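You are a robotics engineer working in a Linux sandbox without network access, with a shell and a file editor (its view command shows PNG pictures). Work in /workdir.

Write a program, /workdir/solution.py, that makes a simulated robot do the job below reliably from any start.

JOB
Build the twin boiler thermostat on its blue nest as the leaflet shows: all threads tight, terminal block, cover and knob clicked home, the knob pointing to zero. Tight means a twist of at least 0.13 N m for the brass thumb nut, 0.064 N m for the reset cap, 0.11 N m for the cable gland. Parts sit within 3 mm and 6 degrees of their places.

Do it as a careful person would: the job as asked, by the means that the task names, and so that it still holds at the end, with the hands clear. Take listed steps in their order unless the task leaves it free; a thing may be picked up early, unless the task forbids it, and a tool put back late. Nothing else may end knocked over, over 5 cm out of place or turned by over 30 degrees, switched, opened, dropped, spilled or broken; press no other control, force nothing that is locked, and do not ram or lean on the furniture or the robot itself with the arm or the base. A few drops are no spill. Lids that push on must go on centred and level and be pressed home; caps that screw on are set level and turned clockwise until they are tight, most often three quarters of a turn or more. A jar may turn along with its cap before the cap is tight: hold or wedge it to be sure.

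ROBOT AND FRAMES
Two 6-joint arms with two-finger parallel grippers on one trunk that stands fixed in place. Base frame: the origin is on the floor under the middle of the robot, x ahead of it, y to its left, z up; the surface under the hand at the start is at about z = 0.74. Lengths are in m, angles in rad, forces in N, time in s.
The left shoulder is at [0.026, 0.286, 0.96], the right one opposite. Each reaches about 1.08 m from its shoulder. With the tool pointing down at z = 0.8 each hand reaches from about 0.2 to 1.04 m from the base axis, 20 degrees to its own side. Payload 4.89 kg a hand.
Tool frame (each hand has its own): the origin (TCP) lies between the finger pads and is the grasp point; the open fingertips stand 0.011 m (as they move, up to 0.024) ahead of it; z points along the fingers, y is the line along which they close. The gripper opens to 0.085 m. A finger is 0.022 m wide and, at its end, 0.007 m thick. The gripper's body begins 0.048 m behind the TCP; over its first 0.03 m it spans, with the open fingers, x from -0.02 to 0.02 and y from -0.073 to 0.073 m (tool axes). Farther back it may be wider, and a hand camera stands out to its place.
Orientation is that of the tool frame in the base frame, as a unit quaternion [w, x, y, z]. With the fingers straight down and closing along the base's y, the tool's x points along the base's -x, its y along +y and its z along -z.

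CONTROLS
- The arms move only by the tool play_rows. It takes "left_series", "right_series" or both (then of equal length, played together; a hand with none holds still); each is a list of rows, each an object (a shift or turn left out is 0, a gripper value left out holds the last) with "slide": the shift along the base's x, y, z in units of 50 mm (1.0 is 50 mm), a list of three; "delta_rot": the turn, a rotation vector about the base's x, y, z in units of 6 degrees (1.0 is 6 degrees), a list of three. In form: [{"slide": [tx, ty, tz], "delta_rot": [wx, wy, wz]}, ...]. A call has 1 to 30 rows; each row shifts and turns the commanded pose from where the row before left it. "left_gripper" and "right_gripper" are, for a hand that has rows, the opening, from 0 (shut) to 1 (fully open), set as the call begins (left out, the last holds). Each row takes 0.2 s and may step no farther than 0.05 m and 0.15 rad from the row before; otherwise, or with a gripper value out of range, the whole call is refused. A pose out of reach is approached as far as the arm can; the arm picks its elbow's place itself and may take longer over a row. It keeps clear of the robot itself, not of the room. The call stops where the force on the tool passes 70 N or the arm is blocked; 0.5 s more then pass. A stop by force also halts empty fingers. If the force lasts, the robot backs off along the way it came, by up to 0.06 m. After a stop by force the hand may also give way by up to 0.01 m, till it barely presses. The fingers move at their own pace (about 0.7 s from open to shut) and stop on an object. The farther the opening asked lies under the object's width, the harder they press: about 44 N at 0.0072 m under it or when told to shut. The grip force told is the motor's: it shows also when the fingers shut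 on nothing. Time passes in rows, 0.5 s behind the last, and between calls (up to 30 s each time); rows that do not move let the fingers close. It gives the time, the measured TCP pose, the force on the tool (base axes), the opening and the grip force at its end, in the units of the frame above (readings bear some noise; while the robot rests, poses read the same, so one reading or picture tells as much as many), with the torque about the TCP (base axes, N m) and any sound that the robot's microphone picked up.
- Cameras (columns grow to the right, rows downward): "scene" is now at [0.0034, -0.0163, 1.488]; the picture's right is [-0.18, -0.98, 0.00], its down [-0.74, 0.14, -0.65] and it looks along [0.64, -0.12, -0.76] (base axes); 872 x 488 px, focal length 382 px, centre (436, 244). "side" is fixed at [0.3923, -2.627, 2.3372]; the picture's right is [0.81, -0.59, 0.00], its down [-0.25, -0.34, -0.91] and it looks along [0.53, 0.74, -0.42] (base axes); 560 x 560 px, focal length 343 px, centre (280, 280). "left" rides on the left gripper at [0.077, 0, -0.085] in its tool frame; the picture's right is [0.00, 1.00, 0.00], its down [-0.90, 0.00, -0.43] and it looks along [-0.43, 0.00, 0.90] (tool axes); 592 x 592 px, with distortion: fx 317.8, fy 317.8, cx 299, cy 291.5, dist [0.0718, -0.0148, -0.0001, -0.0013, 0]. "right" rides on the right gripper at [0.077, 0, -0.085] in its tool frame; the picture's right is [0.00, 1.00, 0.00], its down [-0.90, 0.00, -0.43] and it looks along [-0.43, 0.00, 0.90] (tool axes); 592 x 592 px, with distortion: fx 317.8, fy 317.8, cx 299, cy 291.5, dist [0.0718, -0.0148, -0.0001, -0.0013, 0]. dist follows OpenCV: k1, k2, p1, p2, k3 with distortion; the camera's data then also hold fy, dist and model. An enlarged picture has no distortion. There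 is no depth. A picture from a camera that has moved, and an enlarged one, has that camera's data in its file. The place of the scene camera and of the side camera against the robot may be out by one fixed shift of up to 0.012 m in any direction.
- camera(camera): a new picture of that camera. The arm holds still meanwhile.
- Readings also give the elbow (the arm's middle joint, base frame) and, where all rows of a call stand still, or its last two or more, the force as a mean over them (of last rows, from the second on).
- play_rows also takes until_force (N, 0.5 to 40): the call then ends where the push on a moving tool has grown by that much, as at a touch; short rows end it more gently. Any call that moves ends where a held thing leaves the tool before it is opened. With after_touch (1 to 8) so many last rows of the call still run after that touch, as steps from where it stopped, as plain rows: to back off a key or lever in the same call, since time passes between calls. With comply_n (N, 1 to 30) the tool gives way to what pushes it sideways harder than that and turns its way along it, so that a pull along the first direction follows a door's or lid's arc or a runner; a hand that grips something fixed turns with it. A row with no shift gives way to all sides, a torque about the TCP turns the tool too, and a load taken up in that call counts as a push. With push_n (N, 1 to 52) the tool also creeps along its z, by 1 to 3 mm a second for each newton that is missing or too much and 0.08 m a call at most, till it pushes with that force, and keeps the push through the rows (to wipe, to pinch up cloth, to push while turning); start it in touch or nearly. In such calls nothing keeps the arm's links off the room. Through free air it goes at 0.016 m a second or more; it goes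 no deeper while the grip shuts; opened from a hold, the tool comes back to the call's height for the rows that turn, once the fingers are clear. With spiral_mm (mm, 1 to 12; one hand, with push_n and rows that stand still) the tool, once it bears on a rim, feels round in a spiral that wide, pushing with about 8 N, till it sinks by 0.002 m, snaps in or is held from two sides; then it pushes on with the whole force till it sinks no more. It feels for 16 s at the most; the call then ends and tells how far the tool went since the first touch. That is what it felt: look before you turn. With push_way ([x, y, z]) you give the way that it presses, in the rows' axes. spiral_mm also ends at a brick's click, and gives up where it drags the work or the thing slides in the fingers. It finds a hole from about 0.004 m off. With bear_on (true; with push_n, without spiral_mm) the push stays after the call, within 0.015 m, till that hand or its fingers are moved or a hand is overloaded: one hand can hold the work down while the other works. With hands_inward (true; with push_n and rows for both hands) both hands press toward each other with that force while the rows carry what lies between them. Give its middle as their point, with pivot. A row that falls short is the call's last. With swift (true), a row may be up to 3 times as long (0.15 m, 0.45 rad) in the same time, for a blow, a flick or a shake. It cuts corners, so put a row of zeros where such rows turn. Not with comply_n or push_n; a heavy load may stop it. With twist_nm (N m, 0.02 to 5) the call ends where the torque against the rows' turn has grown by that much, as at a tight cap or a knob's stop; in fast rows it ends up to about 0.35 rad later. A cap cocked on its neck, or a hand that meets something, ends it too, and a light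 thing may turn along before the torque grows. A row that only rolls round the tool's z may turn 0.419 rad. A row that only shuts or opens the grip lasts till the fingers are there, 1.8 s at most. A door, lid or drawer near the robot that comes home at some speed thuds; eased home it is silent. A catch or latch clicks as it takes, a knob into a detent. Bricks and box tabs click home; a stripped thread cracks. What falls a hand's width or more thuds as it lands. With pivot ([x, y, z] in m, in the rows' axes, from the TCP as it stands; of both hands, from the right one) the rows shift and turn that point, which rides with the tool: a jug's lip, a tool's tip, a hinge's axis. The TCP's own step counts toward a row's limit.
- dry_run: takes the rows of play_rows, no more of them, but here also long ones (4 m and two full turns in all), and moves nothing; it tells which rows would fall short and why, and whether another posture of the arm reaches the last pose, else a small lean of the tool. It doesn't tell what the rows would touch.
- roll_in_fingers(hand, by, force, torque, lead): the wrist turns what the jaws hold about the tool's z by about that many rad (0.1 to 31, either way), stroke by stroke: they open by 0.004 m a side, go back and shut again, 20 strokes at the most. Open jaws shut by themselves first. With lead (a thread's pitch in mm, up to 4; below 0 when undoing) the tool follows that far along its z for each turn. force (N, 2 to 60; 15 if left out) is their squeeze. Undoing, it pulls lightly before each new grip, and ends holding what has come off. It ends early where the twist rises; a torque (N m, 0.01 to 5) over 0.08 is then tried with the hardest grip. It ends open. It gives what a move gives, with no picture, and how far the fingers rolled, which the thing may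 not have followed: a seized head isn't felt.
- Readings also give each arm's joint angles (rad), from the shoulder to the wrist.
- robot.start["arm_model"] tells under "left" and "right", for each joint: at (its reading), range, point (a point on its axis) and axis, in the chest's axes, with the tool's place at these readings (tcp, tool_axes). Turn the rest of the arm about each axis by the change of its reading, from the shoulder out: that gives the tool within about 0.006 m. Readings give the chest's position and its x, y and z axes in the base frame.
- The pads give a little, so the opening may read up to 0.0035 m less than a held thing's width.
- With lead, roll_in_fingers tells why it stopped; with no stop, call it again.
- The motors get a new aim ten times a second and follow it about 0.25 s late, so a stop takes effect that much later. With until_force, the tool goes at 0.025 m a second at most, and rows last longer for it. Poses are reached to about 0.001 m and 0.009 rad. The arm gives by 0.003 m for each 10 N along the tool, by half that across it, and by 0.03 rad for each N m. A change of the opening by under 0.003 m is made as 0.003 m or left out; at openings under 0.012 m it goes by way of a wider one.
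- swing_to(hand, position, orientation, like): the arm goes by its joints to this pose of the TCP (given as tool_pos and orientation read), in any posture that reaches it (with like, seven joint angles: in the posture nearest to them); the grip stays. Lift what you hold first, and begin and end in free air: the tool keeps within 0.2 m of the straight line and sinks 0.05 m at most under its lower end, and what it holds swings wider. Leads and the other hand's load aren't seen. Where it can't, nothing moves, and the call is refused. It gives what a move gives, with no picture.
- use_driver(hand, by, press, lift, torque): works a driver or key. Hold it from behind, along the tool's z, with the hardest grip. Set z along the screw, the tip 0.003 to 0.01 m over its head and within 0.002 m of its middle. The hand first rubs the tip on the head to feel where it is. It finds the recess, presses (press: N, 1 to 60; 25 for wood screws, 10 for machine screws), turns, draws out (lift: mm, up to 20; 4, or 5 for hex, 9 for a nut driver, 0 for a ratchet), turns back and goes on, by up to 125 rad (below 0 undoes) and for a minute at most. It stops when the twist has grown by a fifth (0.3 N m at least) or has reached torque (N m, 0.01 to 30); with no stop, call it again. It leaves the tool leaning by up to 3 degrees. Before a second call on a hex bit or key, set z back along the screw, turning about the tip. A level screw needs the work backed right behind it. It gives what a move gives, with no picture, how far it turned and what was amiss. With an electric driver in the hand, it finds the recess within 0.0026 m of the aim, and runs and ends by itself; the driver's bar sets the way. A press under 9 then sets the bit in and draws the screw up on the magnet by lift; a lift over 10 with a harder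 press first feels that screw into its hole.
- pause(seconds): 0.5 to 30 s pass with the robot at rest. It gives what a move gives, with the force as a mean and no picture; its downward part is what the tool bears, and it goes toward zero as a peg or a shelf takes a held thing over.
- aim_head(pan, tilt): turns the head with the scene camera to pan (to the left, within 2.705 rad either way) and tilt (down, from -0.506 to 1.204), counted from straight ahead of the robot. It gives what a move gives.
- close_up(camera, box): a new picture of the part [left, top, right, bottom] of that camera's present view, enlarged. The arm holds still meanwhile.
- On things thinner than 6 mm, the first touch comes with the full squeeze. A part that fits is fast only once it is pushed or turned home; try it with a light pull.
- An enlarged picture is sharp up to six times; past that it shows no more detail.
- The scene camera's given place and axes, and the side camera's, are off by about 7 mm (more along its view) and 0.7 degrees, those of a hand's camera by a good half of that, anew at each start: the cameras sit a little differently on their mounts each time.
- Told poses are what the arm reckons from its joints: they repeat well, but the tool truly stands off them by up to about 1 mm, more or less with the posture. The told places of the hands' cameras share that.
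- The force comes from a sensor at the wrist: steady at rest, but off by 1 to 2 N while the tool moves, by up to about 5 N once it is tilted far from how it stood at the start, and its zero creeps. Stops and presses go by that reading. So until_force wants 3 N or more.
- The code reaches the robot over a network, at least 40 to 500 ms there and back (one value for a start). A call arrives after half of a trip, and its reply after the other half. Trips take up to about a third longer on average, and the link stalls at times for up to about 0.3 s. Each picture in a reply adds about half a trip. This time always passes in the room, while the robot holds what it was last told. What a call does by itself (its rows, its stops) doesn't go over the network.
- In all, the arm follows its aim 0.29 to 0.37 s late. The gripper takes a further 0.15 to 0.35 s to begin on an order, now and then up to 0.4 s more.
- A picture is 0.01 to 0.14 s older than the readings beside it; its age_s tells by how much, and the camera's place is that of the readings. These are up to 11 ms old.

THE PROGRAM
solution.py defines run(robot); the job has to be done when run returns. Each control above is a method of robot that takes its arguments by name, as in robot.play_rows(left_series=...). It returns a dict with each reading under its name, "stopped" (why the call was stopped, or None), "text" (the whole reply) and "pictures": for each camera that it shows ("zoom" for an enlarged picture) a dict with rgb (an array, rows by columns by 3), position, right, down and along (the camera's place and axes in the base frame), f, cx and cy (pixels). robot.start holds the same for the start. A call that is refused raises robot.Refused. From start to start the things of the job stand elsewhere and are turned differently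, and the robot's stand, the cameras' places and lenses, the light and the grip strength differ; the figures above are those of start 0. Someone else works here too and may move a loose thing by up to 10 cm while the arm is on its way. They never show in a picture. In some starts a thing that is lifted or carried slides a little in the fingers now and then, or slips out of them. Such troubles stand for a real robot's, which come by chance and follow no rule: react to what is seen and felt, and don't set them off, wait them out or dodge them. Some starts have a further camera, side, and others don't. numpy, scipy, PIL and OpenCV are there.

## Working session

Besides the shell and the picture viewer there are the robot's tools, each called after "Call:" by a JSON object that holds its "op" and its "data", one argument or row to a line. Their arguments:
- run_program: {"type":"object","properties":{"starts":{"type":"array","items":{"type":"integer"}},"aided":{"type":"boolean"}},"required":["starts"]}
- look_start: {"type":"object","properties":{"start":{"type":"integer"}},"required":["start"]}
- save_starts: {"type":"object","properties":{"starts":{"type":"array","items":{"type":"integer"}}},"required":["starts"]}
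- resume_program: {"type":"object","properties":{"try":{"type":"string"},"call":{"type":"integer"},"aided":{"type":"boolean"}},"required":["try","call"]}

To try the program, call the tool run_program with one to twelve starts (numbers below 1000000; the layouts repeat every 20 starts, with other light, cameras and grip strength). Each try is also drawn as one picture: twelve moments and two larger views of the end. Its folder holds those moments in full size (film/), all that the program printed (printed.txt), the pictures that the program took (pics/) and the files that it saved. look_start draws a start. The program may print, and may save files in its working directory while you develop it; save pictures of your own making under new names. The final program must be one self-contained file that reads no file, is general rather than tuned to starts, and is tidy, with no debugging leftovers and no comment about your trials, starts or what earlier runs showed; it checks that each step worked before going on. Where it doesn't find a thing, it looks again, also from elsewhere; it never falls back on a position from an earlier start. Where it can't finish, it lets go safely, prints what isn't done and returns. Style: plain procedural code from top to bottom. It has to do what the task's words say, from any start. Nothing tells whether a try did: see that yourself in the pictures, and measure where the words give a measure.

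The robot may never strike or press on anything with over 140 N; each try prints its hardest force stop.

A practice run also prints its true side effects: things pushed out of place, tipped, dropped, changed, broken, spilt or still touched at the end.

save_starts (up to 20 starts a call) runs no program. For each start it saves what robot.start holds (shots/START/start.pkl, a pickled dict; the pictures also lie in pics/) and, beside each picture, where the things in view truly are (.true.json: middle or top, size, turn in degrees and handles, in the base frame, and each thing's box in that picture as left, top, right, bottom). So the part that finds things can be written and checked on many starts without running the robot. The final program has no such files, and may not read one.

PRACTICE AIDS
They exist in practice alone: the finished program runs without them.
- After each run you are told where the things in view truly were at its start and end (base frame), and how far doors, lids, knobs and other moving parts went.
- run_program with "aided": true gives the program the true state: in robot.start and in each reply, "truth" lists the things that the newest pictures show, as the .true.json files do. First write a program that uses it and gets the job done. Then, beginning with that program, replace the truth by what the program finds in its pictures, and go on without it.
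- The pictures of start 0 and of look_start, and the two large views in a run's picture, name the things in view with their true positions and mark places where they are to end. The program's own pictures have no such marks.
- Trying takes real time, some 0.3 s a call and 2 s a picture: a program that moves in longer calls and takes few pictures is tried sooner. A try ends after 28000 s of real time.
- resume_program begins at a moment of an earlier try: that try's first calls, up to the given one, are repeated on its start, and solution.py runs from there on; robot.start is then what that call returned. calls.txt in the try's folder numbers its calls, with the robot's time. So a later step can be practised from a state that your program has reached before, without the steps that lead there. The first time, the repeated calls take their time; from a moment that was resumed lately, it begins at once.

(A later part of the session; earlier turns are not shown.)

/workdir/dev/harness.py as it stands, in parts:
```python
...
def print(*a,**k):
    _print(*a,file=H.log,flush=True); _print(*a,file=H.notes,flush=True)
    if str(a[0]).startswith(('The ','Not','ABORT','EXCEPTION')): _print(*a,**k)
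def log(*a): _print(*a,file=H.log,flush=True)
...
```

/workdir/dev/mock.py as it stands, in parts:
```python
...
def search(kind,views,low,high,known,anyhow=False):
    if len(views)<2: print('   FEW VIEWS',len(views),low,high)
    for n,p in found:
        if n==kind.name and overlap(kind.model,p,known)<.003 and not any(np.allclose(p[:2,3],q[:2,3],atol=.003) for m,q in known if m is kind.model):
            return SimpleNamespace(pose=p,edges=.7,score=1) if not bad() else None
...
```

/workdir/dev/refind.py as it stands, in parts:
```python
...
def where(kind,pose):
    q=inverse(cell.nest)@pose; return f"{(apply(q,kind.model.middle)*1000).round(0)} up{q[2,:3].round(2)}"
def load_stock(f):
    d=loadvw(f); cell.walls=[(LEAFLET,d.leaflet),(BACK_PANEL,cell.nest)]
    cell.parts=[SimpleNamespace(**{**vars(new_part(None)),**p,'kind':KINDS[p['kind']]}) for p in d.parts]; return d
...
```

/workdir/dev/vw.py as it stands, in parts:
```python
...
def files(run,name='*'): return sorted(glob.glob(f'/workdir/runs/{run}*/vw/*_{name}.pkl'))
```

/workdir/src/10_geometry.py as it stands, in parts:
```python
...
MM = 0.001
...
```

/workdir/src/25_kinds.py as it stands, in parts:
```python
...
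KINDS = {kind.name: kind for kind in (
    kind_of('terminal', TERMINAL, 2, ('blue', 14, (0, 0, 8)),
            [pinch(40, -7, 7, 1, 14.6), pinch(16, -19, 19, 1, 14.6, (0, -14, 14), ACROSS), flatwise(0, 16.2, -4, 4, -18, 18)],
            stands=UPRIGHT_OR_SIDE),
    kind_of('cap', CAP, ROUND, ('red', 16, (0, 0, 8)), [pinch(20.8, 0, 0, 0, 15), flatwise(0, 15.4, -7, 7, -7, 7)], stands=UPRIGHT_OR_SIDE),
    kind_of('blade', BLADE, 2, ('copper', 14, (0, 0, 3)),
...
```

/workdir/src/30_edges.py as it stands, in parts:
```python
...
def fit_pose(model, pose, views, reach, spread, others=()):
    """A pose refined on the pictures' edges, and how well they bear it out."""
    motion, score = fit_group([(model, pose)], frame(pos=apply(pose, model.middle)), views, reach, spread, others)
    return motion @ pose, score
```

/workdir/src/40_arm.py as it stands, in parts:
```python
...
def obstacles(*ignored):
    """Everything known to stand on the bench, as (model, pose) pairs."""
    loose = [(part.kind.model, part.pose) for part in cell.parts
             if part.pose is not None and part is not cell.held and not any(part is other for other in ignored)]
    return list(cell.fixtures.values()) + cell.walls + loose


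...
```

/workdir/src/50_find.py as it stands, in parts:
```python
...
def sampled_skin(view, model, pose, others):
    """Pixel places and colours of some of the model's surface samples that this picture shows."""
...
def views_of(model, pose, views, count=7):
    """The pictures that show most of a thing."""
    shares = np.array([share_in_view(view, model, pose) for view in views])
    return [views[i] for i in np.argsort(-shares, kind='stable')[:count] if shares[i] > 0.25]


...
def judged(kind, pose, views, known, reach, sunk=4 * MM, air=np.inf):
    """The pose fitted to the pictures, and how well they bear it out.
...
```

View /workdir/view/s1.jpg

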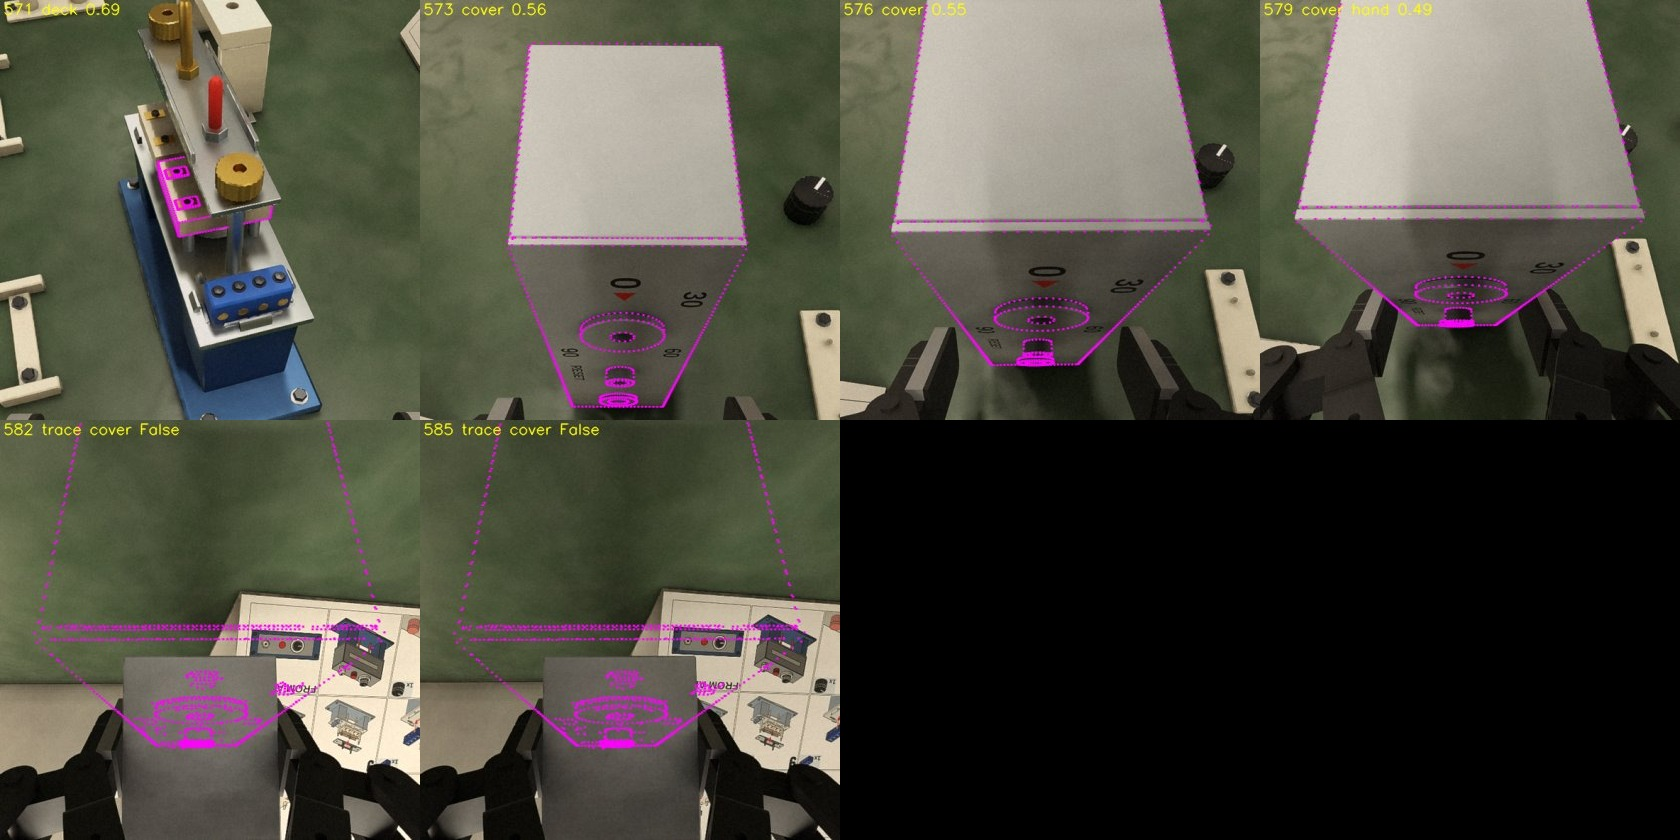

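View /workdir/view/s2.jpg

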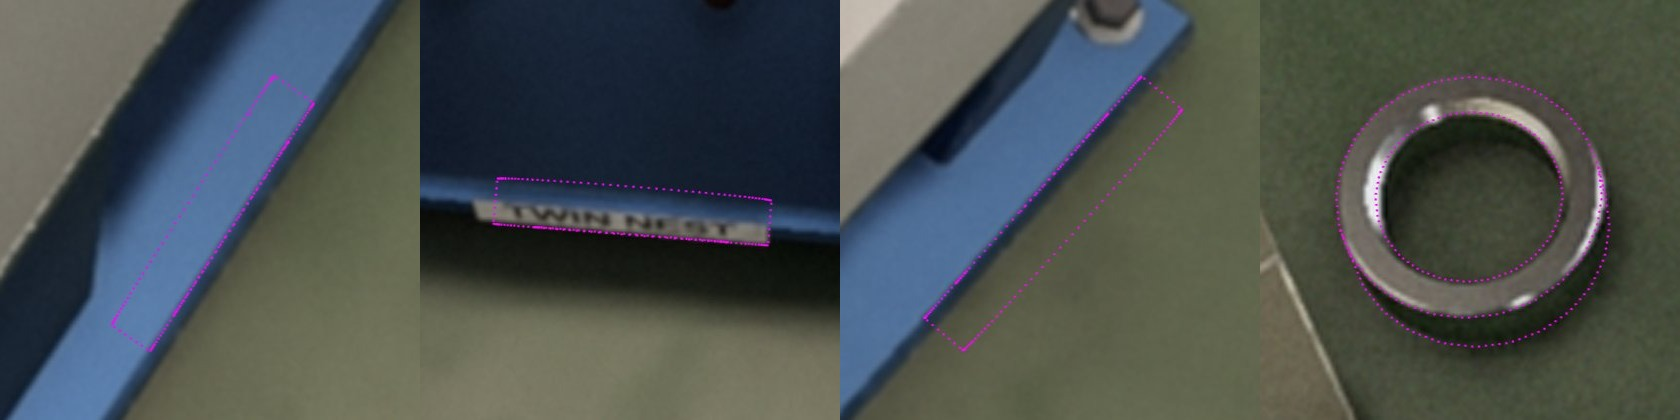

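```bash
cd /workdir; cat src/50_find.py; cat dev/refind.py
```

```text
# ---------------------------------------------------------------- searching pictures for a model

DIRECTIONS, UPSIDE_DOWN = 8, np.array([np.pi, 0, 0])
COLOURS = ('blue', 'red', 'green', 'brass', 'copper', 'cream', 'white', 'grey', 'steel', 'dark', 'bench', 'paper')
PALE = ('cream', 'white', 'grey', 'steel', 'dark', 'paper')
CREAM = {camera: np.array([225.0, 215.0, 187.0]) for camera in MOUNT_ERROR}


def edge_maps(view, slack):
    """For each direction of edge, how clearly (in per cent) one runs within slack pixels; shrunk by half the slack."""
    if view.whole is not None:
        lines = cv2.dilate(view.lines, np.ones((slack + 3, slack + 3)))[::slack // 2, ::slack // 2]
        return edge_maps(view.whole, slack) >> lines.astype(np.int8)
    if slack in view.cache:
        return view.cache[slack]
    tensor, size, maps = gradients(view.rgb, 0.8 if slack <= 2 else 1.5), 2 * slack - 1, []
    for a in 2 * np.pi * np.arange(DIRECTIONS) / DIRECTIONS:
        power = np.maximum(tensor @ np.float32([1.8 * np.cos(a), 1.8 * np.sin(a), -0.8]), 0)
        clear = cv2.dilate(power / (power + 15 ** 2), np.ones((size, size)))[::slack // 2, ::slack // 2]
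        maps.append((100 * cv2.blur(clear, (3, 3)) - 50 * cv2.blur(clear, (15, 15))).astype(np.int8))
    return view.cache.setdefault(slack, np.array(maps)) if slack > 2 else np.array(maps)


def taken_maps(view):
    """For each of COLOURS, the pixels in which a known thing accounts for it; at half size."""
    return np.unpackbits(view.taken, axis=0, count=len(COLOURS)).view(np.int8)


def ramp(x, zero, one):
    return np.clip((x - zero) / (one - zero), 0, 1)


def colour_maps(view):
    """For each of COLOURS, how much (in per cent) each pixel looks like it; at half size."""
    if view.whole is not None:
        return colour_maps(view.whole) >> taken_maps(view)
    if 'colours' not in view.cache:
        cream = CREAM[view.camera]
        soft = np.log(cv2.blur(view.rgb, (3, 3))[::2, ::2] / cream.astype(np.float32) + 0.037)
        a, b, light = soft[..., 0] - soft[..., 1], soft[..., 2] - soft[..., 1], soft.mean(axis=2)
        blue = ramp(b - a, 0.35, 0.6)
        neutral = ramp(b, -0.02, 0.05) * ramp(a, 0.15, 0.05) * (1 - blue)
        maps = {'blue': blue,
                'red': ramp(a, 0.3, 0.55) * ramp(b + 0.45 * a, -0.08, 0.06),
                'green': ramp(a + b, -0.6, -0.9) * ramp(a, -0.3, -0.5),
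                'brass': ramp(b, -0.22, -0.4) * ramp(a, -0.2, -0.05) * ramp(a + 0.35 * b, 0.12, 0.02),
                'copper': ramp(a, 0.12, 0.28) * ramp(b + 0.45 * a, 0, -0.1) * ramp(a + 0.35 * b, 0, 0.1),
                'cream': ramp(light, -0.8, -0.45) * ramp(np.abs(a) + np.abs(b), 0.24, 0.14),
                'white': ramp(light, -0.7, -0.35) * ramp(np.abs(a) + np.abs(b - 0.06), 0.24, 0.14),
                'grey': neutral * ramp(light, -1.7, -1.2),
                'steel': neutral,
                'dark': ramp(light, -1.0, -1.4) * ramp(b, -0.1, -0.02) * (1 - blue),
                'bench': ramp(a + b, -0.04, -0.14) * ramp(light, -0.3, -0.6),
                'paper': ramp(a + b, -0.14, -0.04) * ramp(light, -1.3, -0.8)}
        view.cache['colours'] = np.array([100 * maps[colour] for colour in COLOURS], np.int8)
    return view.cache['colours']


def spread_directions(count):
    height, around = 1 - (2 * np.arange(count) + 1) / count, np.pi * (3 - np.sqrt(5)) * np.arange(count)
    return np.column_stack([np.sqrt(1 - height ** 2) * np.cos(around), np.sqrt(1 - height ** 2) * np.sin(around), height])


SIGHTS = spread_directions(200)


def template(model, sight):
    """What shows from one of the standard directions: edge samples with tangents, then surface samples with colours."""
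    if sight not in model.templates:
        eye = model.middle + SIGHTS[sight] * (0.3 + model.radius)
        edges = facing_edges(model, eye)
        edges = edges[~hidden(model, model.points[edges], eye)]
        lengths = np.cumsum(model.weights[edges] * np.linalg.norm(np.cross(model.tangents[edges], SIGHTS[sight]), axis=1))
        edges = edges[np.searchsorted(lengths, (np.arange(120) + 0.5) / 120 * lengths[-1])]
        skin = np.flatnonzero(model.normals @ SIGHTS[sight] > 0.25)
        skin = skin[::len(skin) // 300 + 1]
        skin = skin[~hidden(model, model.skin[skin], eye)]
        skin = skin[np.linspace(0, len(skin) - 1, 60).astype(int)]
        paints = np.argmax(model.colours[skin, None] == COLOURS, axis=1)
        model.templates[sight] = np.block([[model.points[edges].T, model.skin[skin].T],
                                           [model.tangents[edges].T, np.tile(paints, (3, 1))]]).astype(np.float32)
    return model.templates[sight]


def summed(maps, layers, u, v, offsets):
    """Means over each row of samples with the samples moved by each offset, and the share of them that lies in the maps."""
    rows, columns = maps.shape[1:]
    valid = (u > 1) & (u < columns - 2) & (v > 1) & (v < rows - 2)
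    places = np.where(valid, (layers * rows + (v + 0.5).astype(int)) * columns + (u + 0.5).astype(int), -maps.size)
    maps.flat[0] = 0
    sums = [maps.take(places + offset, mode='clip').sum(axis=1, dtype=np.int32) for offset in np.round(offsets).astype(int) @ [1, columns]]
    return np.column_stack(sums) / (100 * u.shape[1]), valid.mean(axis=1, keepdims=True)


def scan(model, poses, view, shrink, maps, offsets, stride):
    """How well the model's edges, and its colours, agree with a picture's maps, for each pose under each offset."""
    local, n = (inverse(eye_pose(view)) @ poses).astype(np.float32), 120 // stride
    rots = local[:, :3, :3]
    middles = rots @ model.middle + local[:, :3, 3]
    sights, which = np.unique(np.argmin((middles[:, None] @ rots)[:, 0] @ SIGHTS.T, axis=1), return_inverse=True)
    samples = np.array([template(model, sight)[:, ::stride] for sight in sights])[which]
    points, tangents = rots @ samples[:, :3] + local[:, :3, 3:], rots @ samples[:, 3:, :n]
    x, y = (points[:, i] / np.maximum(points[:, 2], 0.01) for i in (0, 1))
    across = np.arctan2(x[:, :n] * tangents[:, 2] - tangents[:, 0], tangents[:, 1] - y[:, :n] * tangents[:, 2])
    u, v = x * float(view.f) + float(view.centre[0]), y * float(view.f) + float(view.centre[1])
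    bins = np.round(across / np.pi * DIRECTIONS).astype(int) % DIRECTIONS
    return (summed(maps[0], bins, u[:, :n] / shrink, v[:, :n] / shrink, offsets / shrink),
            summed(maps[1], samples[:, 3, n:].astype(int), u[:, n:] / 2, v[:, n:] / 2, offsets / 2))


def square_of_shifts(radius, step, heights=(0.0,)):
    steps = np.arange(-round(radius / step), round(radius / step) + 1) * step
    return np.array([(x, y, z) for x in steps for y in steps for z in heights])


def agreement(model, poses, views, slack, shifts, stride):
    """How well each pose, under each shift, agrees with the pictures."""
    sums, counts = np.zeros((2, len(poses), len(shifts)), np.float32), np.zeros((2, len(poses), 1), np.float32)
    for view in views:
        middles = apply(inverse(eye_pose(view)), poses[:, :3, :3] @ model.middle + poses[:, :3, 3])
        near = np.flatnonzero(inside(view, pixels(view, middles), -0.5 * model.radius * view.f / 0.4) & (middles[:, 2] > 0.05))
        if not len(near):
            continue
        middle = middles[near].mean(axis=0)
        offsets = pixels(view, middle + shifts @ eye_pose(view)[:3, :3]) - pixels(view, middle)
        shrink = 2 ** int(np.clip(np.round(np.log2(slack * view.f / middle[2])), 1, 5) - 1)
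        maps = edge_maps(view, 2 * shrink), colour_maps(view)
        for some in np.array_split(near, len(near) // 1000 + 1):
            for i, (means, shares) in enumerate(scan(model, poses[some], view, shrink, maps, offsets, stride)):
                sums[i, some] += means
                counts[i, some] += shares
    return sums[0] / (counts[0] + 0.3) + 0.6 * sums[1] / (counts[1] + 0.3)


def ranked(model, poses, views, slack, shifts=np.zeros((1, 3)), stride=1):
    """Each pose under its best shift, those that agree best with the pictures first."""
    poses = np.asarray(poses)
    scores = agreement(model, poses, views, slack, shifts, stride)
    best = np.argsort(-scores.max(axis=1))[:25000]
    poses = poses[best].astype(float)
    poses[:, :3, 3] += shifts[scores[best].argmax(axis=1)]
    return poses


def distinct(kind, poses, gap, count):
    """The first so many of these poses that lie more than gap apart."""
    marks = kind.model.middle + kind.model.radius * np.eye(3)[2 * kind.round:] * np.array([[1], [-1]])[:, None]
    marks = np.clip(marks.reshape(-1, 3), kind.model.low, kind.model.high)
    places, chosen, left = marks @ poses[:, :3, :3].transpose(0, 2, 1) + poses[:, None, :3, 3], [], np.arange(len(poses))
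    while len(left) and len(chosen) < count:
        chosen.append(left[0])
        left = left[np.abs(places[left] - places[left[0]]).max(axis=(1, 2)) > gap]
    return poses[chosen]


def climbed(model, poses, views, step):
    """These poses, each improved by trying ever smaller random changes; the best first."""
    rng, arms = np.random.default_rng(0), np.linalg.norm((model.high - model.low) * (1 - np.eye(3)), axis=1) / 2
    for size in step * np.array([1, 1, 0.7, 0.7, 0.5, 0.5, 0.35]):
        changes = np.tile(np.eye(4), (60, 1, 1))
        moves = rng.normal(0, size, (59, 6)) * (rng.random((59, 6)) < 0.5)
        changes[1:, :3, :3] = Rotation.from_rotvec(moves[:, :3] / arms).as_matrix()
        changes[1:, :3, 3] = moves[:, 3:] * np.maximum(1, (model.high - model.low) / 0.06) + model.middle - changes[1:, :3, :3] @ model.middle
        tries = poses[:, None] @ changes
        scores = agreement(model, tries.reshape(-1, 4, 4), views, size, np.zeros((1, 3)), 2).reshape(tries.shape[:2])
        poses = tries[np.arange(len(poses)), scores.argmax(axis=1)]
    return ranked(model, poses, views, 0.35 * step)


def best_shift(model, poses, views, radius, step):
    return ranked(model, poses, views, 0.7 * step, square_of_shifts(radius, step))[0]


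def share_in_view(view, model, pose):
    local = apply(inverse(eye_pose(view)) @ pose, model.cloud[::len(model.cloud) // 40 + 1])
    return np.mean(inside(view, pixels(view, local)))


def sampled_skin(view, model, pose, others):
    """Pixel places and colours of some of the model's surface samples that this picture shows."""
    local = inverse(eye_pose(view)) @ pose
    skin = np.flatnonzero(dot(model.normals, unit(inverse(local)[:3, 3] - model.skin)) > 0.3)
    skin = skin[::len(skin) // 400 + 1]
    skin = skin[unblocked(view, model, pose, model.skin[skin], others)]
    return pixels(view, apply(local, model.skin[skin])), model.colours[skin]


def colour_matches(view, model, pose, others):
    """For some of the model's surface samples that this picture shows, their places in COLOURS and how much they look like that."""
    uv, colours = sampled_skin(view, model, pose, others)
    layers, (columns, rows) = np.argmax(colours[:, None] == COLOURS, axis=1), np.round(uv / 2).astype(int).T
    return layers, colour_maps(view)[layers, rows, columns] / 100


def colour_score(kind, pose, views, others):
    """How far the pictures show a part's colours where they should be; small patches count for more than their size.
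    A part without a telling colour, which mirrors its surroundings, gets a middling score."""
    if kind.marks[0][0] is None:
        return 0.5
    sums, counts = np.zeros(len(COLOURS)), np.zeros(len(COLOURS))
    for view in views:
        layers, likeness = colour_matches(view, kind.model, pose, others)
        np.add.at(sums, layers, likeness)
        np.add.at(counts, layers, 1)
    return np.sum(sums / np.sqrt(counts + 1e-9)) / (np.sqrt(counts).sum() + 1)


def evidence(model, pose, views, others):
    """What speaks for a pose in a picture, on average: the length (mm) of edge borne out beyond chance, and the colours."""
    total = 0.0
    for view in views:
        match, likeness = match_edges(view, model, pose, 0.7 * MM, others), colour_matches(view, model, pose, others)[1]
        if match:
            borne_out = assign(match, across_edges(match, inverse(eye_pose(view)) @ pose), 0.4 * MM)[2]
            total += match.weights @ (borne_out - 0.35) * model.step / MM + 250 * likeness.sum() / (len(likeness) + 10)
    return total / max(len(views), 1)


def unexplained(view, known):
    """The picture with the colours and edges that the known things account for toned down."""
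    taken, lines = np.zeros(colour_maps(view).shape, np.uint8), np.zeros(view.rgb.shape[:2], np.uint8)
    for model, pose in known + view.blockers:
        local = inverse(eye_pose(view)) @ pose
        middle = apply(local, model.middle)
        if model is BACK_PANEL or not inside(view, pixels(view, middle), -2 * view.f * model.radius / max(middle[2], 0.05)):
            continue
        for corners, paint in zip(model.slabs, model.paints):
            hull = cv2.convexHull(np.round(pixels(view, apply(local, corners)) / 2).astype(np.int32))
            cv2.fillConvexPoly(taken[COLOURS.index(paint)], hull, 1)
        uv = pixels(view, apply(local, model.points[facing_edges(model, inverse(local)[:3, 3])]))
        columns, rows = np.round(uv[inside(view, uv)]).astype(int).T
        lines[rows, columns] = 1
    pale, grow = [COLOURS.index(colour) for colour in PALE], 2 * int(view.f / 900 + 1) + 1
    taken[pale] = taken[pale].max(axis=0)
    taken = np.array([cv2.dilate(mask, np.ones((grow, grow))) for mask in taken])
    return SimpleNamespace(**{**vars(view), 'whole': view, 'lines': lines, 'taken': np.packbits(taken, axis=0)})


def colour_spots(views, colour, size, heights, low, high):
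    """Places over a part of the bench where the pictures agree on this colour."""
    pitch, layer = max(3 * MM, size / 4), COLOURS.index(colour)
    columns, rows = ((high - low) / pitch).astype(int) + 1
    votes = np.zeros((len(heights), rows, columns, 2), np.float32)
    for view in views:
        taken = taken_maps(view)
        shown = cv2.dilate(colour_maps(view.whole)[layer] * (1 - taken[layer]) / np.float32(100), np.ones((3, 3)))
        layers = np.dstack([shown, np.maximum(1 - 0.8 * taken.max(axis=0), shown)]).astype(np.float32)
        lens = np.array([[view.f, 0, view.centre[0]], [0, view.f, view.centre[1]], [0, 0, 2]])
        for vote, height in zip(votes, heights):
            plane = (inverse(eye_pose(view)) @ cell.nest @ frame(pos=(*low, height)))[:3, [0, 1, 3]] * [pitch, pitch, 1]
            vote += cv2.warpPerspective(layers, lens @ plane, (columns, rows), flags=cv2.INTER_LINEAR | cv2.WARP_INVERSE_MAP)
    agreed = votes[..., 0] / (votes[..., 1] + 0.1 + 0.05 * min(len(views), 10))
    agreed = np.array([cv2.GaussianBlur(level, (0, 0), size / pitch / 3) for level in agreed])
    levels, j, i = np.nonzero(agreed > max(0.2, 0.4 * agreed.max()))
    places, strength = np.column_stack([low[0] + i * pitch, low[1] + j * pitch, heights[levels]]), agreed[levels, j, i]
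    spots = []
    while len(places) and len(spots) < np.clip(0.25 / size, 6, 24):
        spots.append(places[strength.argmax()])
        distance = np.linalg.norm(places - spots[-1], axis=1)
        keep = distance > max(6 * MM, size * 0.6)
        places, strength = places[keep], (strength * np.where(distance < 20 * MM + size, 0.88, 1))[keep]
    return apply(cell.nest, np.reshape(spots, (-1, 3)))


def orientations(kind, anyhow):
    """Ways in which a part of this kind is likely to lie; with anyhow, all ways."""
    model, tilts = kind.model, np.radians(np.arange(0, 181, 3))
    gap = np.clip(model.radius / 7, 3.5 * MM, 12 * MM) * (1.5 if anyhow else 1)
    ups = np.column_stack([np.sin(tilts), 0 * tilts, np.cos(tilts)]) if kind.round else spread_directions(2000)
    leans = np.arccos(np.clip((ups @ kind.rests.T).max(axis=1), -1, 1))
    ups = np.concatenate([kind.rests, ups[np.argsort(leans)][:np.sum(anyhow | (leans < kind.lean))]])
    rots, chosen = np.array([aligning(up, UP) for up in ups]), []
    while len(rots):
        chosen.append(rots[0])
        moves = (rots - rots[0]) @ (model.corners - model.middle)[::len(model.corners) // 60 + 1].T
        rots = rots[np.linalg.norm(moves, axis=1).max(axis=1) > gap]
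    spins = np.array([turn(UP * yaw) for yaw in np.linspace(0, 2 * np.pi, round(2 * np.pi * model.radius / gap), endpoint=False)])
    return np.concatenate([spins[:1 if kind.round and abs(rot[2, 2]) > 0.999 else None] @ rot for rot in chosen])


def apart(kind, a, b):
    """The farthest that a corner of the part's box lies from itself between two poses, turns that change nothing aside."""
    corners = np.array([kind.model.low, kind.model.high, kind.model.middle + [0, 0, kind.model.radius / 2]])
    corners, turns = (corners * [0, 0, 1], kind.turns[:1]) if kind.round else (corners, kind.turns)
    return min(np.linalg.norm(apply(a @ turned, corners) - apply(b, corners), axis=1).max() for turned in turns)


def gap_to(model, pose, things):
    """How far the model is from the nearest of these things, up to 5 mm; below zero, how deep it reaches into one."""
    points = apply(pose, model.cloud[::len(model.cloud) // 300 + 1])
    return min(clearance(other, apply(inverse(place), points), 5 * MM).min() for other, place in things)


def overlap(model, pose, things):
    """How deep the model reaches into the bench or any of these things."""
    return max(cell.table - apply(pose, model.corners)[:, 2].min(), -gap_to(model, pose, things))


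def marked_poses(kind, mark, views, low, high, known, anyhow):
    """Poses that put a mark of the part on the spots that have its colour (or, with none, anywhere), the likeliest first."""
    model, (colour, size, marks) = kind.model, mark
    rots = orientations(kind, anyhow)
    rots, marks = np.repeat(rots, len(marks), axis=0), np.tile(marks, (len(rots), 1))
    drops = dot(rots[:, 2], marks) - np.min(rots[:, 2] @ model.corners.T, axis=1)
    skyline = skylines(known, model.radius)[0] - cell.table if anyhow else np.zeros(GRID_SIZE)
    rises, step = np.minimum(skyline, 0.16) + 0.016, np.clip(size / 5, 2.5 * MM, 5 * MM)
    x, y = np.meshgrid(np.arange(low[0], high[0], 9 * MM), np.arange(low[1], high[1], 9 * MM))
    region = apply(cell.nest, np.column_stack([x.ravel(), y.ravel(), 0 * x.ravel()]))
    if colour:
        heights = np.arange(max(drops.min() - size / 4, 2 * MM), drops.max() + rises[grid_index(region)].max(), max(4 * MM, size / 2))
        spots = colour_spots(views, colour, size, heights, low, high)
        shifts = square_of_shifts(max(size / 3, step), step, (-step, 0, step))
    else:
        spots = region + (drops[0] + rises[grid_index(region)][:, None] - 0.016) * UP
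        spots = np.unique(np.concatenate([spots, region + drops[0] * UP]), axis=0)
        rots, drops, shifts = rots[:1], drops[:1], square_of_shifts(3 * MM, 3 * MM, (0, 3 * MM))
    for other, place in known:
        spots = spots[clearance(other, apply(inverse(place), spots), MM) > -MM]
    air = spots[:, None, 2] - cell.table - drops
    i, j = np.nonzero((air > -6 * MM - size / 2) & (air < rises[grid_index(spots)][:, None]))
    poses = np.tile(np.eye(4, dtype=np.float32), (len(i), 1, 1))
    poses[:, :3, :3] = rots.astype(np.float32)[j]
    poses[:, :3, 3] = spots[i] - dot(rots, marks[:, None])[j] - np.minimum(air[i, j, None], 0) * UP
    if len(poses) * len(shifts) > 25000 * (1 + 7 * anyhow):
        slack = max(2.2 * step, anyhow * model.radius / 9)
        poses = ranked(model, poses, views, slack, stride=3)[:25000 * (1 + 7 * anyhow) // len(shifts)]
    return ranked(model, poses, views, step, shifts) if len(poses) else poses


def candidates(kind, views, low, high, known, anyhow):
    """Poses in which a part of this kind may lie on a part of the bench, the likeliest first."""
    if not anyhow:
        return marked_poses(kind, kind.marks[0], views, low, high, known, False)
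    step = np.clip(kind.model.radius / 8, 2 * MM, 8 * MM)
    poses = np.concatenate([distinct(kind, marked_poses(kind, mark, views, low, high, known, True), 2 * step, 100) for mark in kind.marks])
    return climbed(kind.model, poses, views, step) if len(poses) else poses


def views_of(model, pose, views, count=7):
    """The pictures that show most of a thing."""
    shares = np.array([share_in_view(view, model, pose) for view in views])
    return [views[i] for i in np.argsort(-shares, kind='stable')[:count] if shares[i] > 0.25]


def known_already(kind, pose, known):
    return any(model is kind.model and apart(kind, pose, place) < 5 * MM for model, place in known)


def judged(kind, pose, views, known, reach, sunk=4 * MM, air=np.inf):
    """The pose fitted to the pictures, and how well they bear it out.
    The score is zero if they don't, if it is sunk into other things, or if it has more air than that around it."""
    near = views_of(kind.model, pose, views)
    pose, edges = fit_pose(kind.model, pose, near, reach, [0.005] * 3 + [0.15] * 3, known)
    pose = flipped(kind, pose, UPSIDE_DOWN * (kind.name in REVERSIBLE and pose[2, 2] < 0))
    colours = colour_score(kind, pose, near, known)
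    likely = edges > 0.15 and (colours > 0.2 or edges > 0.6) and overlap(kind.model, pose, known) < sunk \
        and overlap(kind.model, pose, [thing for thing in known if thing[0] is not LEAFLET]) > -air
    return SimpleNamespace(pose=pose, edges=edges, colours=colours,
                           score=(edges + 0.5 * colours) * (likely and not known_already(kind, pose, known)))


def flipped(kind, pose, flip):
    """The pose with the part turned about its own middle."""
    return pose @ frame(turn(flip), kind.model.middle[2] * (UP - turn(flip) @ UP))


def polished(kind, fit, views, known, air):
    """The best of a fit, of its close neighbours and of the same turned end for end."""
    model, step, fits = kind.model, np.clip(kind.model.radius / 15, MM, 3 * MM), [fit]
    wobbles = [np.zeros(3), *(sign * 2.5 * step / model.radius * axis for axis in np.eye(3) for sign in (-1, 1))]
    for flip in kind.flips:
        poses = [flipped(kind, flipped(kind, fit.pose, flip), wobble) for wobble in wobbles]
        shifts = square_of_shifts(3 * step, step, step * np.arange(-2, 3))
        pose = ranked(model, poses, views_of(model, fit.pose, views), step, shifts)[0]
        fits.append(judged(kind, pose, views, known, 2 * step, air=air))
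    return max(fits, key=lambda other: other.score)


def search(kind, views, low, high, known, anyhow=False):
    """The fit of a part of this kind that lies on a part of the bench and isn't among the known things, or None."""
    fits, air = [], 4 * MM if anyhow else np.inf
    poses = candidates(kind, [unexplained(view, known) for view in views], low, high, known, anyhow)[:1000]
    for pose in distinct(kind, poses, (0.3 if anyhow else 0.5) * kind.model.radius, 30 if anyhow else 10):
        fits.append(judged(kind, pose, views, known, np.clip(kind.model.radius / 6, 3 * MM, 8 * MM), air=air))
        if len(fits) >= 4 + 6 * anyhow and any(fit.score and fit.edges > 0.4 + 0.1 * anyhow for fit in fits):
            break
    best = max(fits, key=lambda fit: fit.score, default=None)
    if best and best.score:
        best = polished(kind, best, views, known, air)
        return best if best.edges > 0.33 else None
    return None
"""refind.py DUMP...: redo the searches of look_for on a dumped stock"""
exec(open('/workdir/dev/vw.py').read())
def where(kind,pose):
    q=inverse(cell.nest)@pose; return f"{(apply(q,kind.model.middle)*1000).round(0)} up{q[2,:3].round(2)}"
def load_stock(f):
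    d=loadvw(f); cell.walls=[(LEAFLET,d.leaflet),(BACK_PANEL,cell.nest)]
    cell.parts=[SimpleNamespace(**{**vars(new_part(None)),**p,'kind':KINDS[p['kind']]}) for p in d.parts]; return d
if __name__=='__main__':
  ims=[]
  for f in sys.argv[1:]:
    d=load_stock(f); kind=KINDS[d.wanted]; best=None
    for anyhow in (False,True):
        t=time.time(); r=search(kind,d.views,d.low,d.high,obstacles(),anyhow)
        print(os.path.basename(f),len(d.views),kind.name,anyhow,f'{time.time()-t:.0f}s',r and f'e{r.edges:.2f} c{r.colours:.2f} {where(kind,r.pose)}',flush=True)
        if r and (not best or r.score>best.score): best=r
    vs=views_of(kind.model,best.pose,d.views,4) if best else d.views[:4]
    ims+=[overlay(v,[(kind.model,best.pose)] if best else [],2.5 if best else None,480,obstacles(),rad=9) for v in vs]
  sheet(ims,'/workdir/view/s.jpg',4,480)
```

```bash
cd /workdir; cat src/30_edges.py; cat dev/vw.py
```

```text
# ---------------------------------------------------------------- fitting models to the edges in pictures


def make_view(picture, camera):
    told = frame(np.column_stack([picture['right'], picture['down'], picture['along']]), picture['position'])
    return SimpleNamespace(rgb=picture['rgb'], f=picture['f'], centre=np.array([picture['cx'], picture['cy']]) - 0.5,
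                           told=told, camera=camera, blockers=[], cache={}, whole=None)


def eye_pose(view):
    return view.told @ MOUNT_ERROR[view.camera]


def pixels(view, local):
    """Pixel places of points given in the camera's frame."""
    return view.centre + view.f * local[..., :2] / np.maximum(local[..., 2:], 1e-3)


def inside(view, uv, margin=2.0):
    return np.all((uv > margin) & (uv < np.array(view.rgb.shape[1::-1]) - 1 - margin), axis=-1)


def lookup(image, uv):
    return cv2.remap(image, np.ascontiguousarray(uv, np.float32), None, cv2.INTER_LINEAR,
                     borderMode=cv2.BORDER_REPLICATE)


def gradients(rgb, blur):
    """Per pixel, the colour change as a structure tensor (xx - yy, 2 xy, xx + yy), in grey levels per edge."""
    soft, mean = cv2.GaussianBlur(rgb.astype(np.float32), (0, 0), blur), np.full(3, 1 / 3, np.float32)
    gain = float(np.hypot(blur, 1.0) * 2.5 / 8) ** 2 * 110 / (soft @ mean + 30)
    gx, gy = (cv2.Sobel(soft, cv2.CV_32F, i, 1 - i) for i in (1, 0))
    xx, yy, xy = (a * b @ mean * gain for a, b in ((gx, gx), (gy, gy), (gx, gy)))
    return cv2.merge([xx - yy, 2 * xy, xx + yy])


def gradients_at(view, blur, uv):
    """The gradients at these pixel places, worked out on the piece of the picture that holds them."""
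    left, top = np.maximum(uv.min(axis=(0, 1)) - 3 * blur - 2, 0).astype(int)
    right, bottom = (uv.max(axis=(0, 1)) + 3 * blur + 4).astype(int)
    return lookup(gradients(view.rgb[top:bottom, left:right], blur), uv - (left, top))


def screened(view, model, pose, points, others):
    """Which of the model's points are hidden by itself, by the gripper or by the other things."""
    eye, world, result = eye_pose(view)[:3, 3], apply(pose, points), np.zeros(len(points), bool)
    middle = apply(pose, model.middle) - eye
    for other, place in [(model, pose), *view.blockers, *others]:
        centre = place[:3, :3] @ other.middle + place[:3, 3] - eye
        apart = centre - middle * min(max(centre @ middle / (middle @ middle), 0), 1)
        if apart @ apart < (other.radius + model.radius) ** 2 and not result.all():
            back = inverse(place)
            result[~result] = hidden(other, apply(back, world[~result]), apply(back, eye))
    return result


def unblocked(view, model, pose, points, others):
    """Which of the model's points lie in the picture and are hidden by nothing."""
    seen = inside(view, pixels(view, apply(inverse(eye_pose(view)) @ pose, points)))
    seen[seen] = ~screened(view, model, pose, points[seen], others)
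    return seen


def facing_edges(model, eye):
    """The edge samples that are an outline or a sharp crease as seen from the eye (in the model's frame)."""
    front = np.einsum('nkj,nj->nk', model.faces, eye - model.points) > 0
    return np.flatnonzero((front[:, 0] != front[:, 1]) | (model.sharp & front[:, 0]))


def edge_normals(view, local, points, tangents):
    uv = pixels(view, apply(local, points))
    along = (pixels(view, apply(local, points + 0.1 * MM * tangents)) - uv) / (0.1 * MM)
    return uv, unit(along[:, ::-1] * [1, -1]), np.linalg.norm(along, axis=1)


def match_edges(view, model, pose, reach, others=()):
    """For each visible edge sample, the picture's edges that lie within reach across it."""
    local = inverse(eye_pose(view)) @ pose
    chosen = facing_edges(model, inverse(local)[:3, 3])
    full = model.weights[chosen].sum()
    chosen = chosen[unblocked(view, model, pose, model.points[chosen], others)]
    if len(chosen) < 8:
        return None
    points = model.points[chosen]
    uv, normals, stretch = edge_normals(view, local, points, model.tangents[chosen])
    scale = view.f / apply(local, model.middle)[2]
    step = max(reach * scale / 12, 0.4)
    offsets = np.arange(-13, 14) * step
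    tensor = gradients_at(view, 0.8 if step < 0.9 else 1.5 if step < 2 else 3.0, uv[:, None] + offsets[None, :, None] * normals[:, None])
    across = tensor[..., 0] * (normals[:, :1] ** 2 - normals[:, 1:] ** 2) + tensor[..., 1] * 2 * normals[:, :1] * normals[:, 1:]
    profile = np.sqrt(np.maximum(1.8 * across - 0.8 * tensor[..., 2], 0))
    before, middle, after = profile[:, :-2], profile[:, 1:-1], profile[:, 2:]
    peaks = np.where((middle >= before) & (middle > after), middle, 0)
    places = offsets[1:-1] + step * np.clip(0.5 * (after - before) / np.maximum(2 * middle - before - after, 1e-6), -0.5, 0.5)
    best = np.argsort(-peaks, axis=1)[:, :4]
    peaks = np.take_along_axis(peaks, best, axis=1)
    return SimpleNamespace(
        view=view, chosen=chosen, full=full, points=points, normals=normals, scale=scale,
        targets=np.sum(uv * normals, axis=1)[:, None] + np.take_along_axis(places, best, axis=1),
        strength=peaks ** 2 / (peaks ** 2 + 12.0 ** 2) * (0.5 + 0.5 * peaks / (peaks[:, :1] + 1e-6)),
        weights=model.weights[chosen] * np.minimum(stretch / scale, 1))


def across_edges(match, local):
    return np.sum(pixels(match.view, apply(local, match.points)) * match.normals, axis=1)


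def assign(match, now, width):
    """Soft assignment of samples to picture edges: the pull on each (m) and how far it is to be trusted."""
    off = (match.targets - now[:, None]) / match.scale
    liking = match.strength * np.exp(-0.5 * (off / max(width, 0.8 / match.scale)) ** 2)
    total = liking.sum(axis=1)
    return (liking * off).sum(axis=1) / (total + 1e-9), match.weights * total / (total + 0.25), liking.max(axis=1)


def solve(matches, locate, x, spread, width):
    """Gauss-Newton on x, where locate(x, match) is the model's pose in that match's camera and x is about zero +- spread."""
    now = [across_edges(m, locate(x, m)) for m in matches]
    slopes = [np.column_stack([across_edges(m, locate(x + 1e-5 * e, m)) - base for e in np.eye(len(x))]) / (1e-5 * m.scale)
              for m, base in zip(matches, now)]
    change = np.zeros(len(x))
    for share in (1.0, 0.8, 0.65, 0.5, 0.5):
        lhs, rhs = np.diag(1 / spread ** 2), -(x + change) / spread ** 2
        for match, base, slope in zip(matches, now, slopes):
            pull, trust, _ = assign(match, base + slope @ change * match.scale, width * share)
            trust = trust * min(0.25, 40 / match.weights.sum()) / max(0.25 * MM, width * share, 1 / match.scale) ** 2
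            lhs += slope.T @ (slope * trust[:, None])
            rhs += slope.T @ (pull * trust)
        change += np.linalg.solve(lhs, rhs)
    return x + change


def edge_score(matches, locate, width=0.4 * MM):
    """The share of the visible edges that the pictures bear out."""
    found = sum(m.weights @ assign(m, across_edges(m, locate(m)), width)[2] for m in matches)
    return found / max(sum(m.weights.sum() for m in matches), 0.3 * matches[0].full)


def fit_group(things, pivot, views, reach, spread, others=()):
    """The motion that brings rigidly joined things onto the pictures' edges, and how well they then agree.
    spread holds the doubt in their given poses, along and about the pivot's axes."""
    spread, x, tails = np.asarray(spread, float), np.zeros(6), [inverse(pivot) @ pose for _, pose in things]

    def locate(values, match):
        return match.head @ twist(values) @ match.tail

    while True:
        moved, matches = [(model, pivot @ twist(x) @ tail) for (model, _), tail in zip(things, tails)], []
        for view, (i, (model, pose)) in product(views, enumerate(moved)):
            match = match_edges(view, model, pose, reach, [*others, *moved[:i], *moved[i + 1:]])
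            if match:
                match.head, match.tail = inverse(eye_pose(view)) @ pivot, tails[i]
                matches.append(match)
        if not matches:
            return np.eye(4), 0.0
        x = solve(matches, locate, x, spread, reach / 2.2)
        if reach < 0.8 * MM:
            return pivot @ twist(x) @ inverse(pivot), edge_score(matches, lambda m: locate(x, m))
        reach /= 2


def fit_pose(model, pose, views, reach, spread, others=()):
    """A pose refined on the pictures' edges, and how well they bear it out."""
    motion, score = fit_group([(model, pose)], frame(pos=apply(pose, model.middle)), views, reach, spread, others)
    return motion @ pose, score
exec(open('/workdir/dev/env.py').read())
def model_of(n): return KINDS[n].model if n in KINDS else FIXTURES[n][0] if n in FIXTURES else {'leaflet':LEAFLET,'panel':BACK_PANEL,'room':LEAFLET_ROOM}[n]
def loadvw(f):
    d=pickle.load(open(f,'rb')); MOUNT_ERROR.update(d['mount']); CREAM.update(d['cream']); set_nest(d['nest']); cell.table=d['nest'][2,3]
    def dec(x,gap=0):
        if isinstance(x,dict) and x.get('view'):
            v=SimpleNamespace(**x); v.rgb=cv2.imdecode(x['png'],1)[...,::-1].copy(); v.cache={}; v.whole=None; v.blockers=dec(x['blockers'],x['gap'])
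            if np.allclose(v.told,CAMERA_MOUNT): v.told=CAMERA_MOUNT
            return v
        if isinstance(x,tuple) and x[0]=='model': return gripper_shape(round(gap),6) if x[1]=='gripper' else model_of(x[1])
        if isinstance(x,list): return [dec(y,gap) for y in x]
        return x
    out=SimpleNamespace(**{k:dec(v) for k,v in d.items()}); out.name=f.split('_')[-1][:-4]; out.n=int(os.path.basename(f)[:4]); out.f=f
    return out
def files(run,name='*'): return sorted(glob.glob(f'/workdir/runs/{run}*/vw/*_{name}.pkl'))
```

```bash
cd /workdir; cat > dev/finds.py <<'EOF'
import re,glob,collections
rows=collections.defaultdict(list)
for f in sorted(glob.glob('/workdir/runs/0[12]*/log.txt')):
    if int(f.split('/')[-2][:3])<16: continue
    L=[l for l in open(f).read().split('\n') if not l.startswith(('    #','      pic','       |','      fit','      group','CHECKP'))]
    for i,l in enumerate(L):
        m=re.search(r'LOOK FOR (\w+) ',l)
        if not m: continue
        k=m.group(1); j=next((j for j in range(i+1,len(L)) if '] -> ' in L[j]),None)
        if j is None or 'False' in L[j]: continue
        pos=[float(x) for x in re.findall(r'-?\d+',L[j].split('->')[1].split('up')[0])]
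        S=[(float(a),float(b),[float(x) for x in re.findall(r'-?\d+',c)]) for x in L[i:j] for a,b,c in re.findall(rf'search {k}.* e([\d.]+) c([\d.]+) (\[[^\]]*\])',x)]
        S=[s for s in S if max(abs(a-b) for a,b in zip(s[2],pos))<8]
        if not S: continue
        e,c,_=max(S); n=sum(f'search {k} ' in x and 'anyhow' not in x for x in L[i:j])
        nxt=next((x for x in L[j+1:] if re.search(rf'(TAKE FAILED|NO PLAN|insert|PUT FAILED|DROP|LOOK FOR) {k}',x)),'')
        bad='!' if 'TAKE FAILED' in nxt and 'lost' in nxt else '?' if 'NO PLAN' in nxt else ''
        rows[k].append(f"{e:.2f}/{c:.2f}{'x%d'%n if n>1 else ''}{bad}".replace('0.','.'))
for k,v in sorted(rows.items()): print(k,' '.join(sorted(v)))
EOF
python3 dev/finds.py
cat > /tmp/g1.py <<'EOF'
exec(open('/workdir/dev/refind.py').read().split("if __name__")[0])
F=[f for f in files('029_start110','stock') if int(os.path.basename(f)[:4])>760]; kind=KINDS['bezel']; ghosts=[]
for f in F:
    d=load_stock(f); print(os.path.basename(f),len(d.views))
    for g in ghosts:
        if len(views_of(kind.model,g,d.views))>1:
            r=judged(kind,g,d.views,obstacles(),5*MM); print('   earlier',where(kind,g),f'-> e{r.edges:.2f} s{r.score:.2f}',where(kind,r.pose))
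    r=search(kind,d.views,d.low,d.high,obstacles(),True)
    if r:
        ghosts.append(r.pose); print('  found',f'e{r.edges:.2f}',where(kind,r.pose),[ (round(fit_pose(kind.model,r.pose,[v],0.7*MM,[1e-5]*6,obstacles())[1],2),len(sampled_skin(v,kind.model,r.pose,obstacles())[0])) for v in views_of(kind.model,r.pose,d.views)])
EOF
export OMP_NUM_THREADS=1 OPENBLAS_NUM_THREADS=1; python3 /tmp/g1.py
```

```text
bezel .52/.50? .54/.50? .56/.50 .58/.50! .59/.50 .62/.50x3 .66/.50 .68/.50 .71/.50 .76/.50 .77/.50! .78/.50 .78/.50 .80/.50
blade .53/.84 .53/.85 .54/.84 .54/.92 .56/.68 .56/.78 .57/.85 .58/.84 .58/.85 .60/.82 .64/.83 .65/.68 .65/.83 .67/.91 .73/.92
bridge .54/.75 .56/.88 .56/.90 .57/.85 .58/.90 .58/.90 .59/.85 .59/.85 .60/.85 .60/.91 .61/.88 .62/.85 .64/.86 .66/.88 .67/.86!
cap .78/.95 .84/.96
chassis .47/.92 .50/.93 .54/.91 .56/.90 .59/.89 .60/.94 .60/.94 .67/.90
cover .40/.34! .46/.23! .55/.92 .55/.93! .57/.83 .60/.73 .60/.94 .61/.85 .62/.92 .62/.96 .62/.96 .63/.96 .64/.82 .64/.94 .65/.49! .67/.92? .68/.93 .78/.89
deck .46/.67 .63/.59 .64/.59 .65/.63 .65/.64 .66/.66 .66/.68 .66/.72 .67/.90 .68/.65 .68/.66 .68/.68 .68/.91 .70/.64 .71/.65 .71/.71 .72/.65 .75/.70 .77/.84
gland .36/.24x7! .38/.27x5 .39/.53x7! .39/.84x4? .40/.25x7! .44/.81x4? .47/.91? .57/.93 .60/.96 .63/.95x4 .69/.93
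knob .55/.37 .58/.44 .63/.56 .67/.50 .68/.57
nut .45/.21x7 .46/.84 .46/.93! .48/.25x2? .61/.71 .64/.92 .65/.69 .70/.69 .71/.62 .71/.91 .79/.94
pin .34/.25x7! .58/.92 .63/.95 .64/.93 .64/.95 .65/.93 .65/.94 .66/.94 .66/.95 .67/.95 .68/.94 .68/.94? .69/.93 .71/.95 .72/.95 .73/.88 .77/.91
sensor .42/.51x3 .44/.38x7? .47/.46x7 .47/.47x3 .47/.57x2 .48/.26x2 .48/.52? .48/.59 .48/.61 .50/.48x2 .50/.49 .51/.51 .53/.34 .53/.59 .55/.74 .56/.67 .59/.65 .60/.74 .61/.78 .63/.51 .63/.77
spring .40/.81 .42/.82? .44/.76 .47/.89 .49/.80? .51/.88 .51/.90 .51/.91 .58/.91 .59/.93 .60/.67
terminal .52/.62 .55/.70 .66/.77 .67/.68 .71/.75 .73/.70 .75/.68
0769_0573_stock.pkl 4
  found e0.58 [-43.  30.  94.] up[0.97 0.02 0.24] [(np.float64(0.71), 243), (0.0, 0), (0.0, 0), (0.0, 0)]
0776_0574_stock.pkl 3
   earlier [-43.  30.  94.] up[0.97 0.02 0.24] -> e0.36 s0.61 [-45.  33.  94.] up[ 1.   -0.02  0.  ]
  found e0.66 [-38.  25.  64.] up[ 0.99 -0.12  0.03] [(0.0, 0), (np.float64(0.3), 18), (np.float64(0.53), 26)]
0784_0577_stock.pkl 3
   earlier [-43.  30.  94.] up[0.97 0.02 0.24] -> e0.70 s0.95 [-43.  35.  94.] up[0.99 0.02 0.12]
   earlier [-38.  25.  64.] up[ 0.99 -0.12  0.03] -> e0.92 s1.17 [-38.  24.  64.] up[ 0.98 -0.12  0.13]
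  found e0.52 [  8. -47.  19.] up[0.84 0.21 0.5 ] [(np.float64(0.24), 260), (0.0, 0), (np.float64(0.66), 260)]
0835_0578_stock.pkl 27
   earlier [-43.  30.  94.] up[0.97 0.02 0.24] -> e0.67 s0.92 [-42.  29.  88.] up[0.95 0.02 0.31]
   earlier [-38.  25.  64.] up[ 0.99 -0.12  0.03] -> e0.20 s0.45 [-44.  26.  58.] up[ 0.99 -0.12  0.03]
   earlier [  8. -47.  19.] up[0.84 0.21 0.5 ] -> e0.23 s0.00 [  4. -47.  15.] up[0.9  0.21 0.38]
  found e0.56 [-271.   20.    2.] up[0.   0.01 1.  ] [(np.float64(0.5), 367), (np.float64(0.62), 261), (np.float64(0.52), 368), (np.float64(0.59), 253), (np.float64(0.64), 368), (np.float64(0.51), 354)]
```

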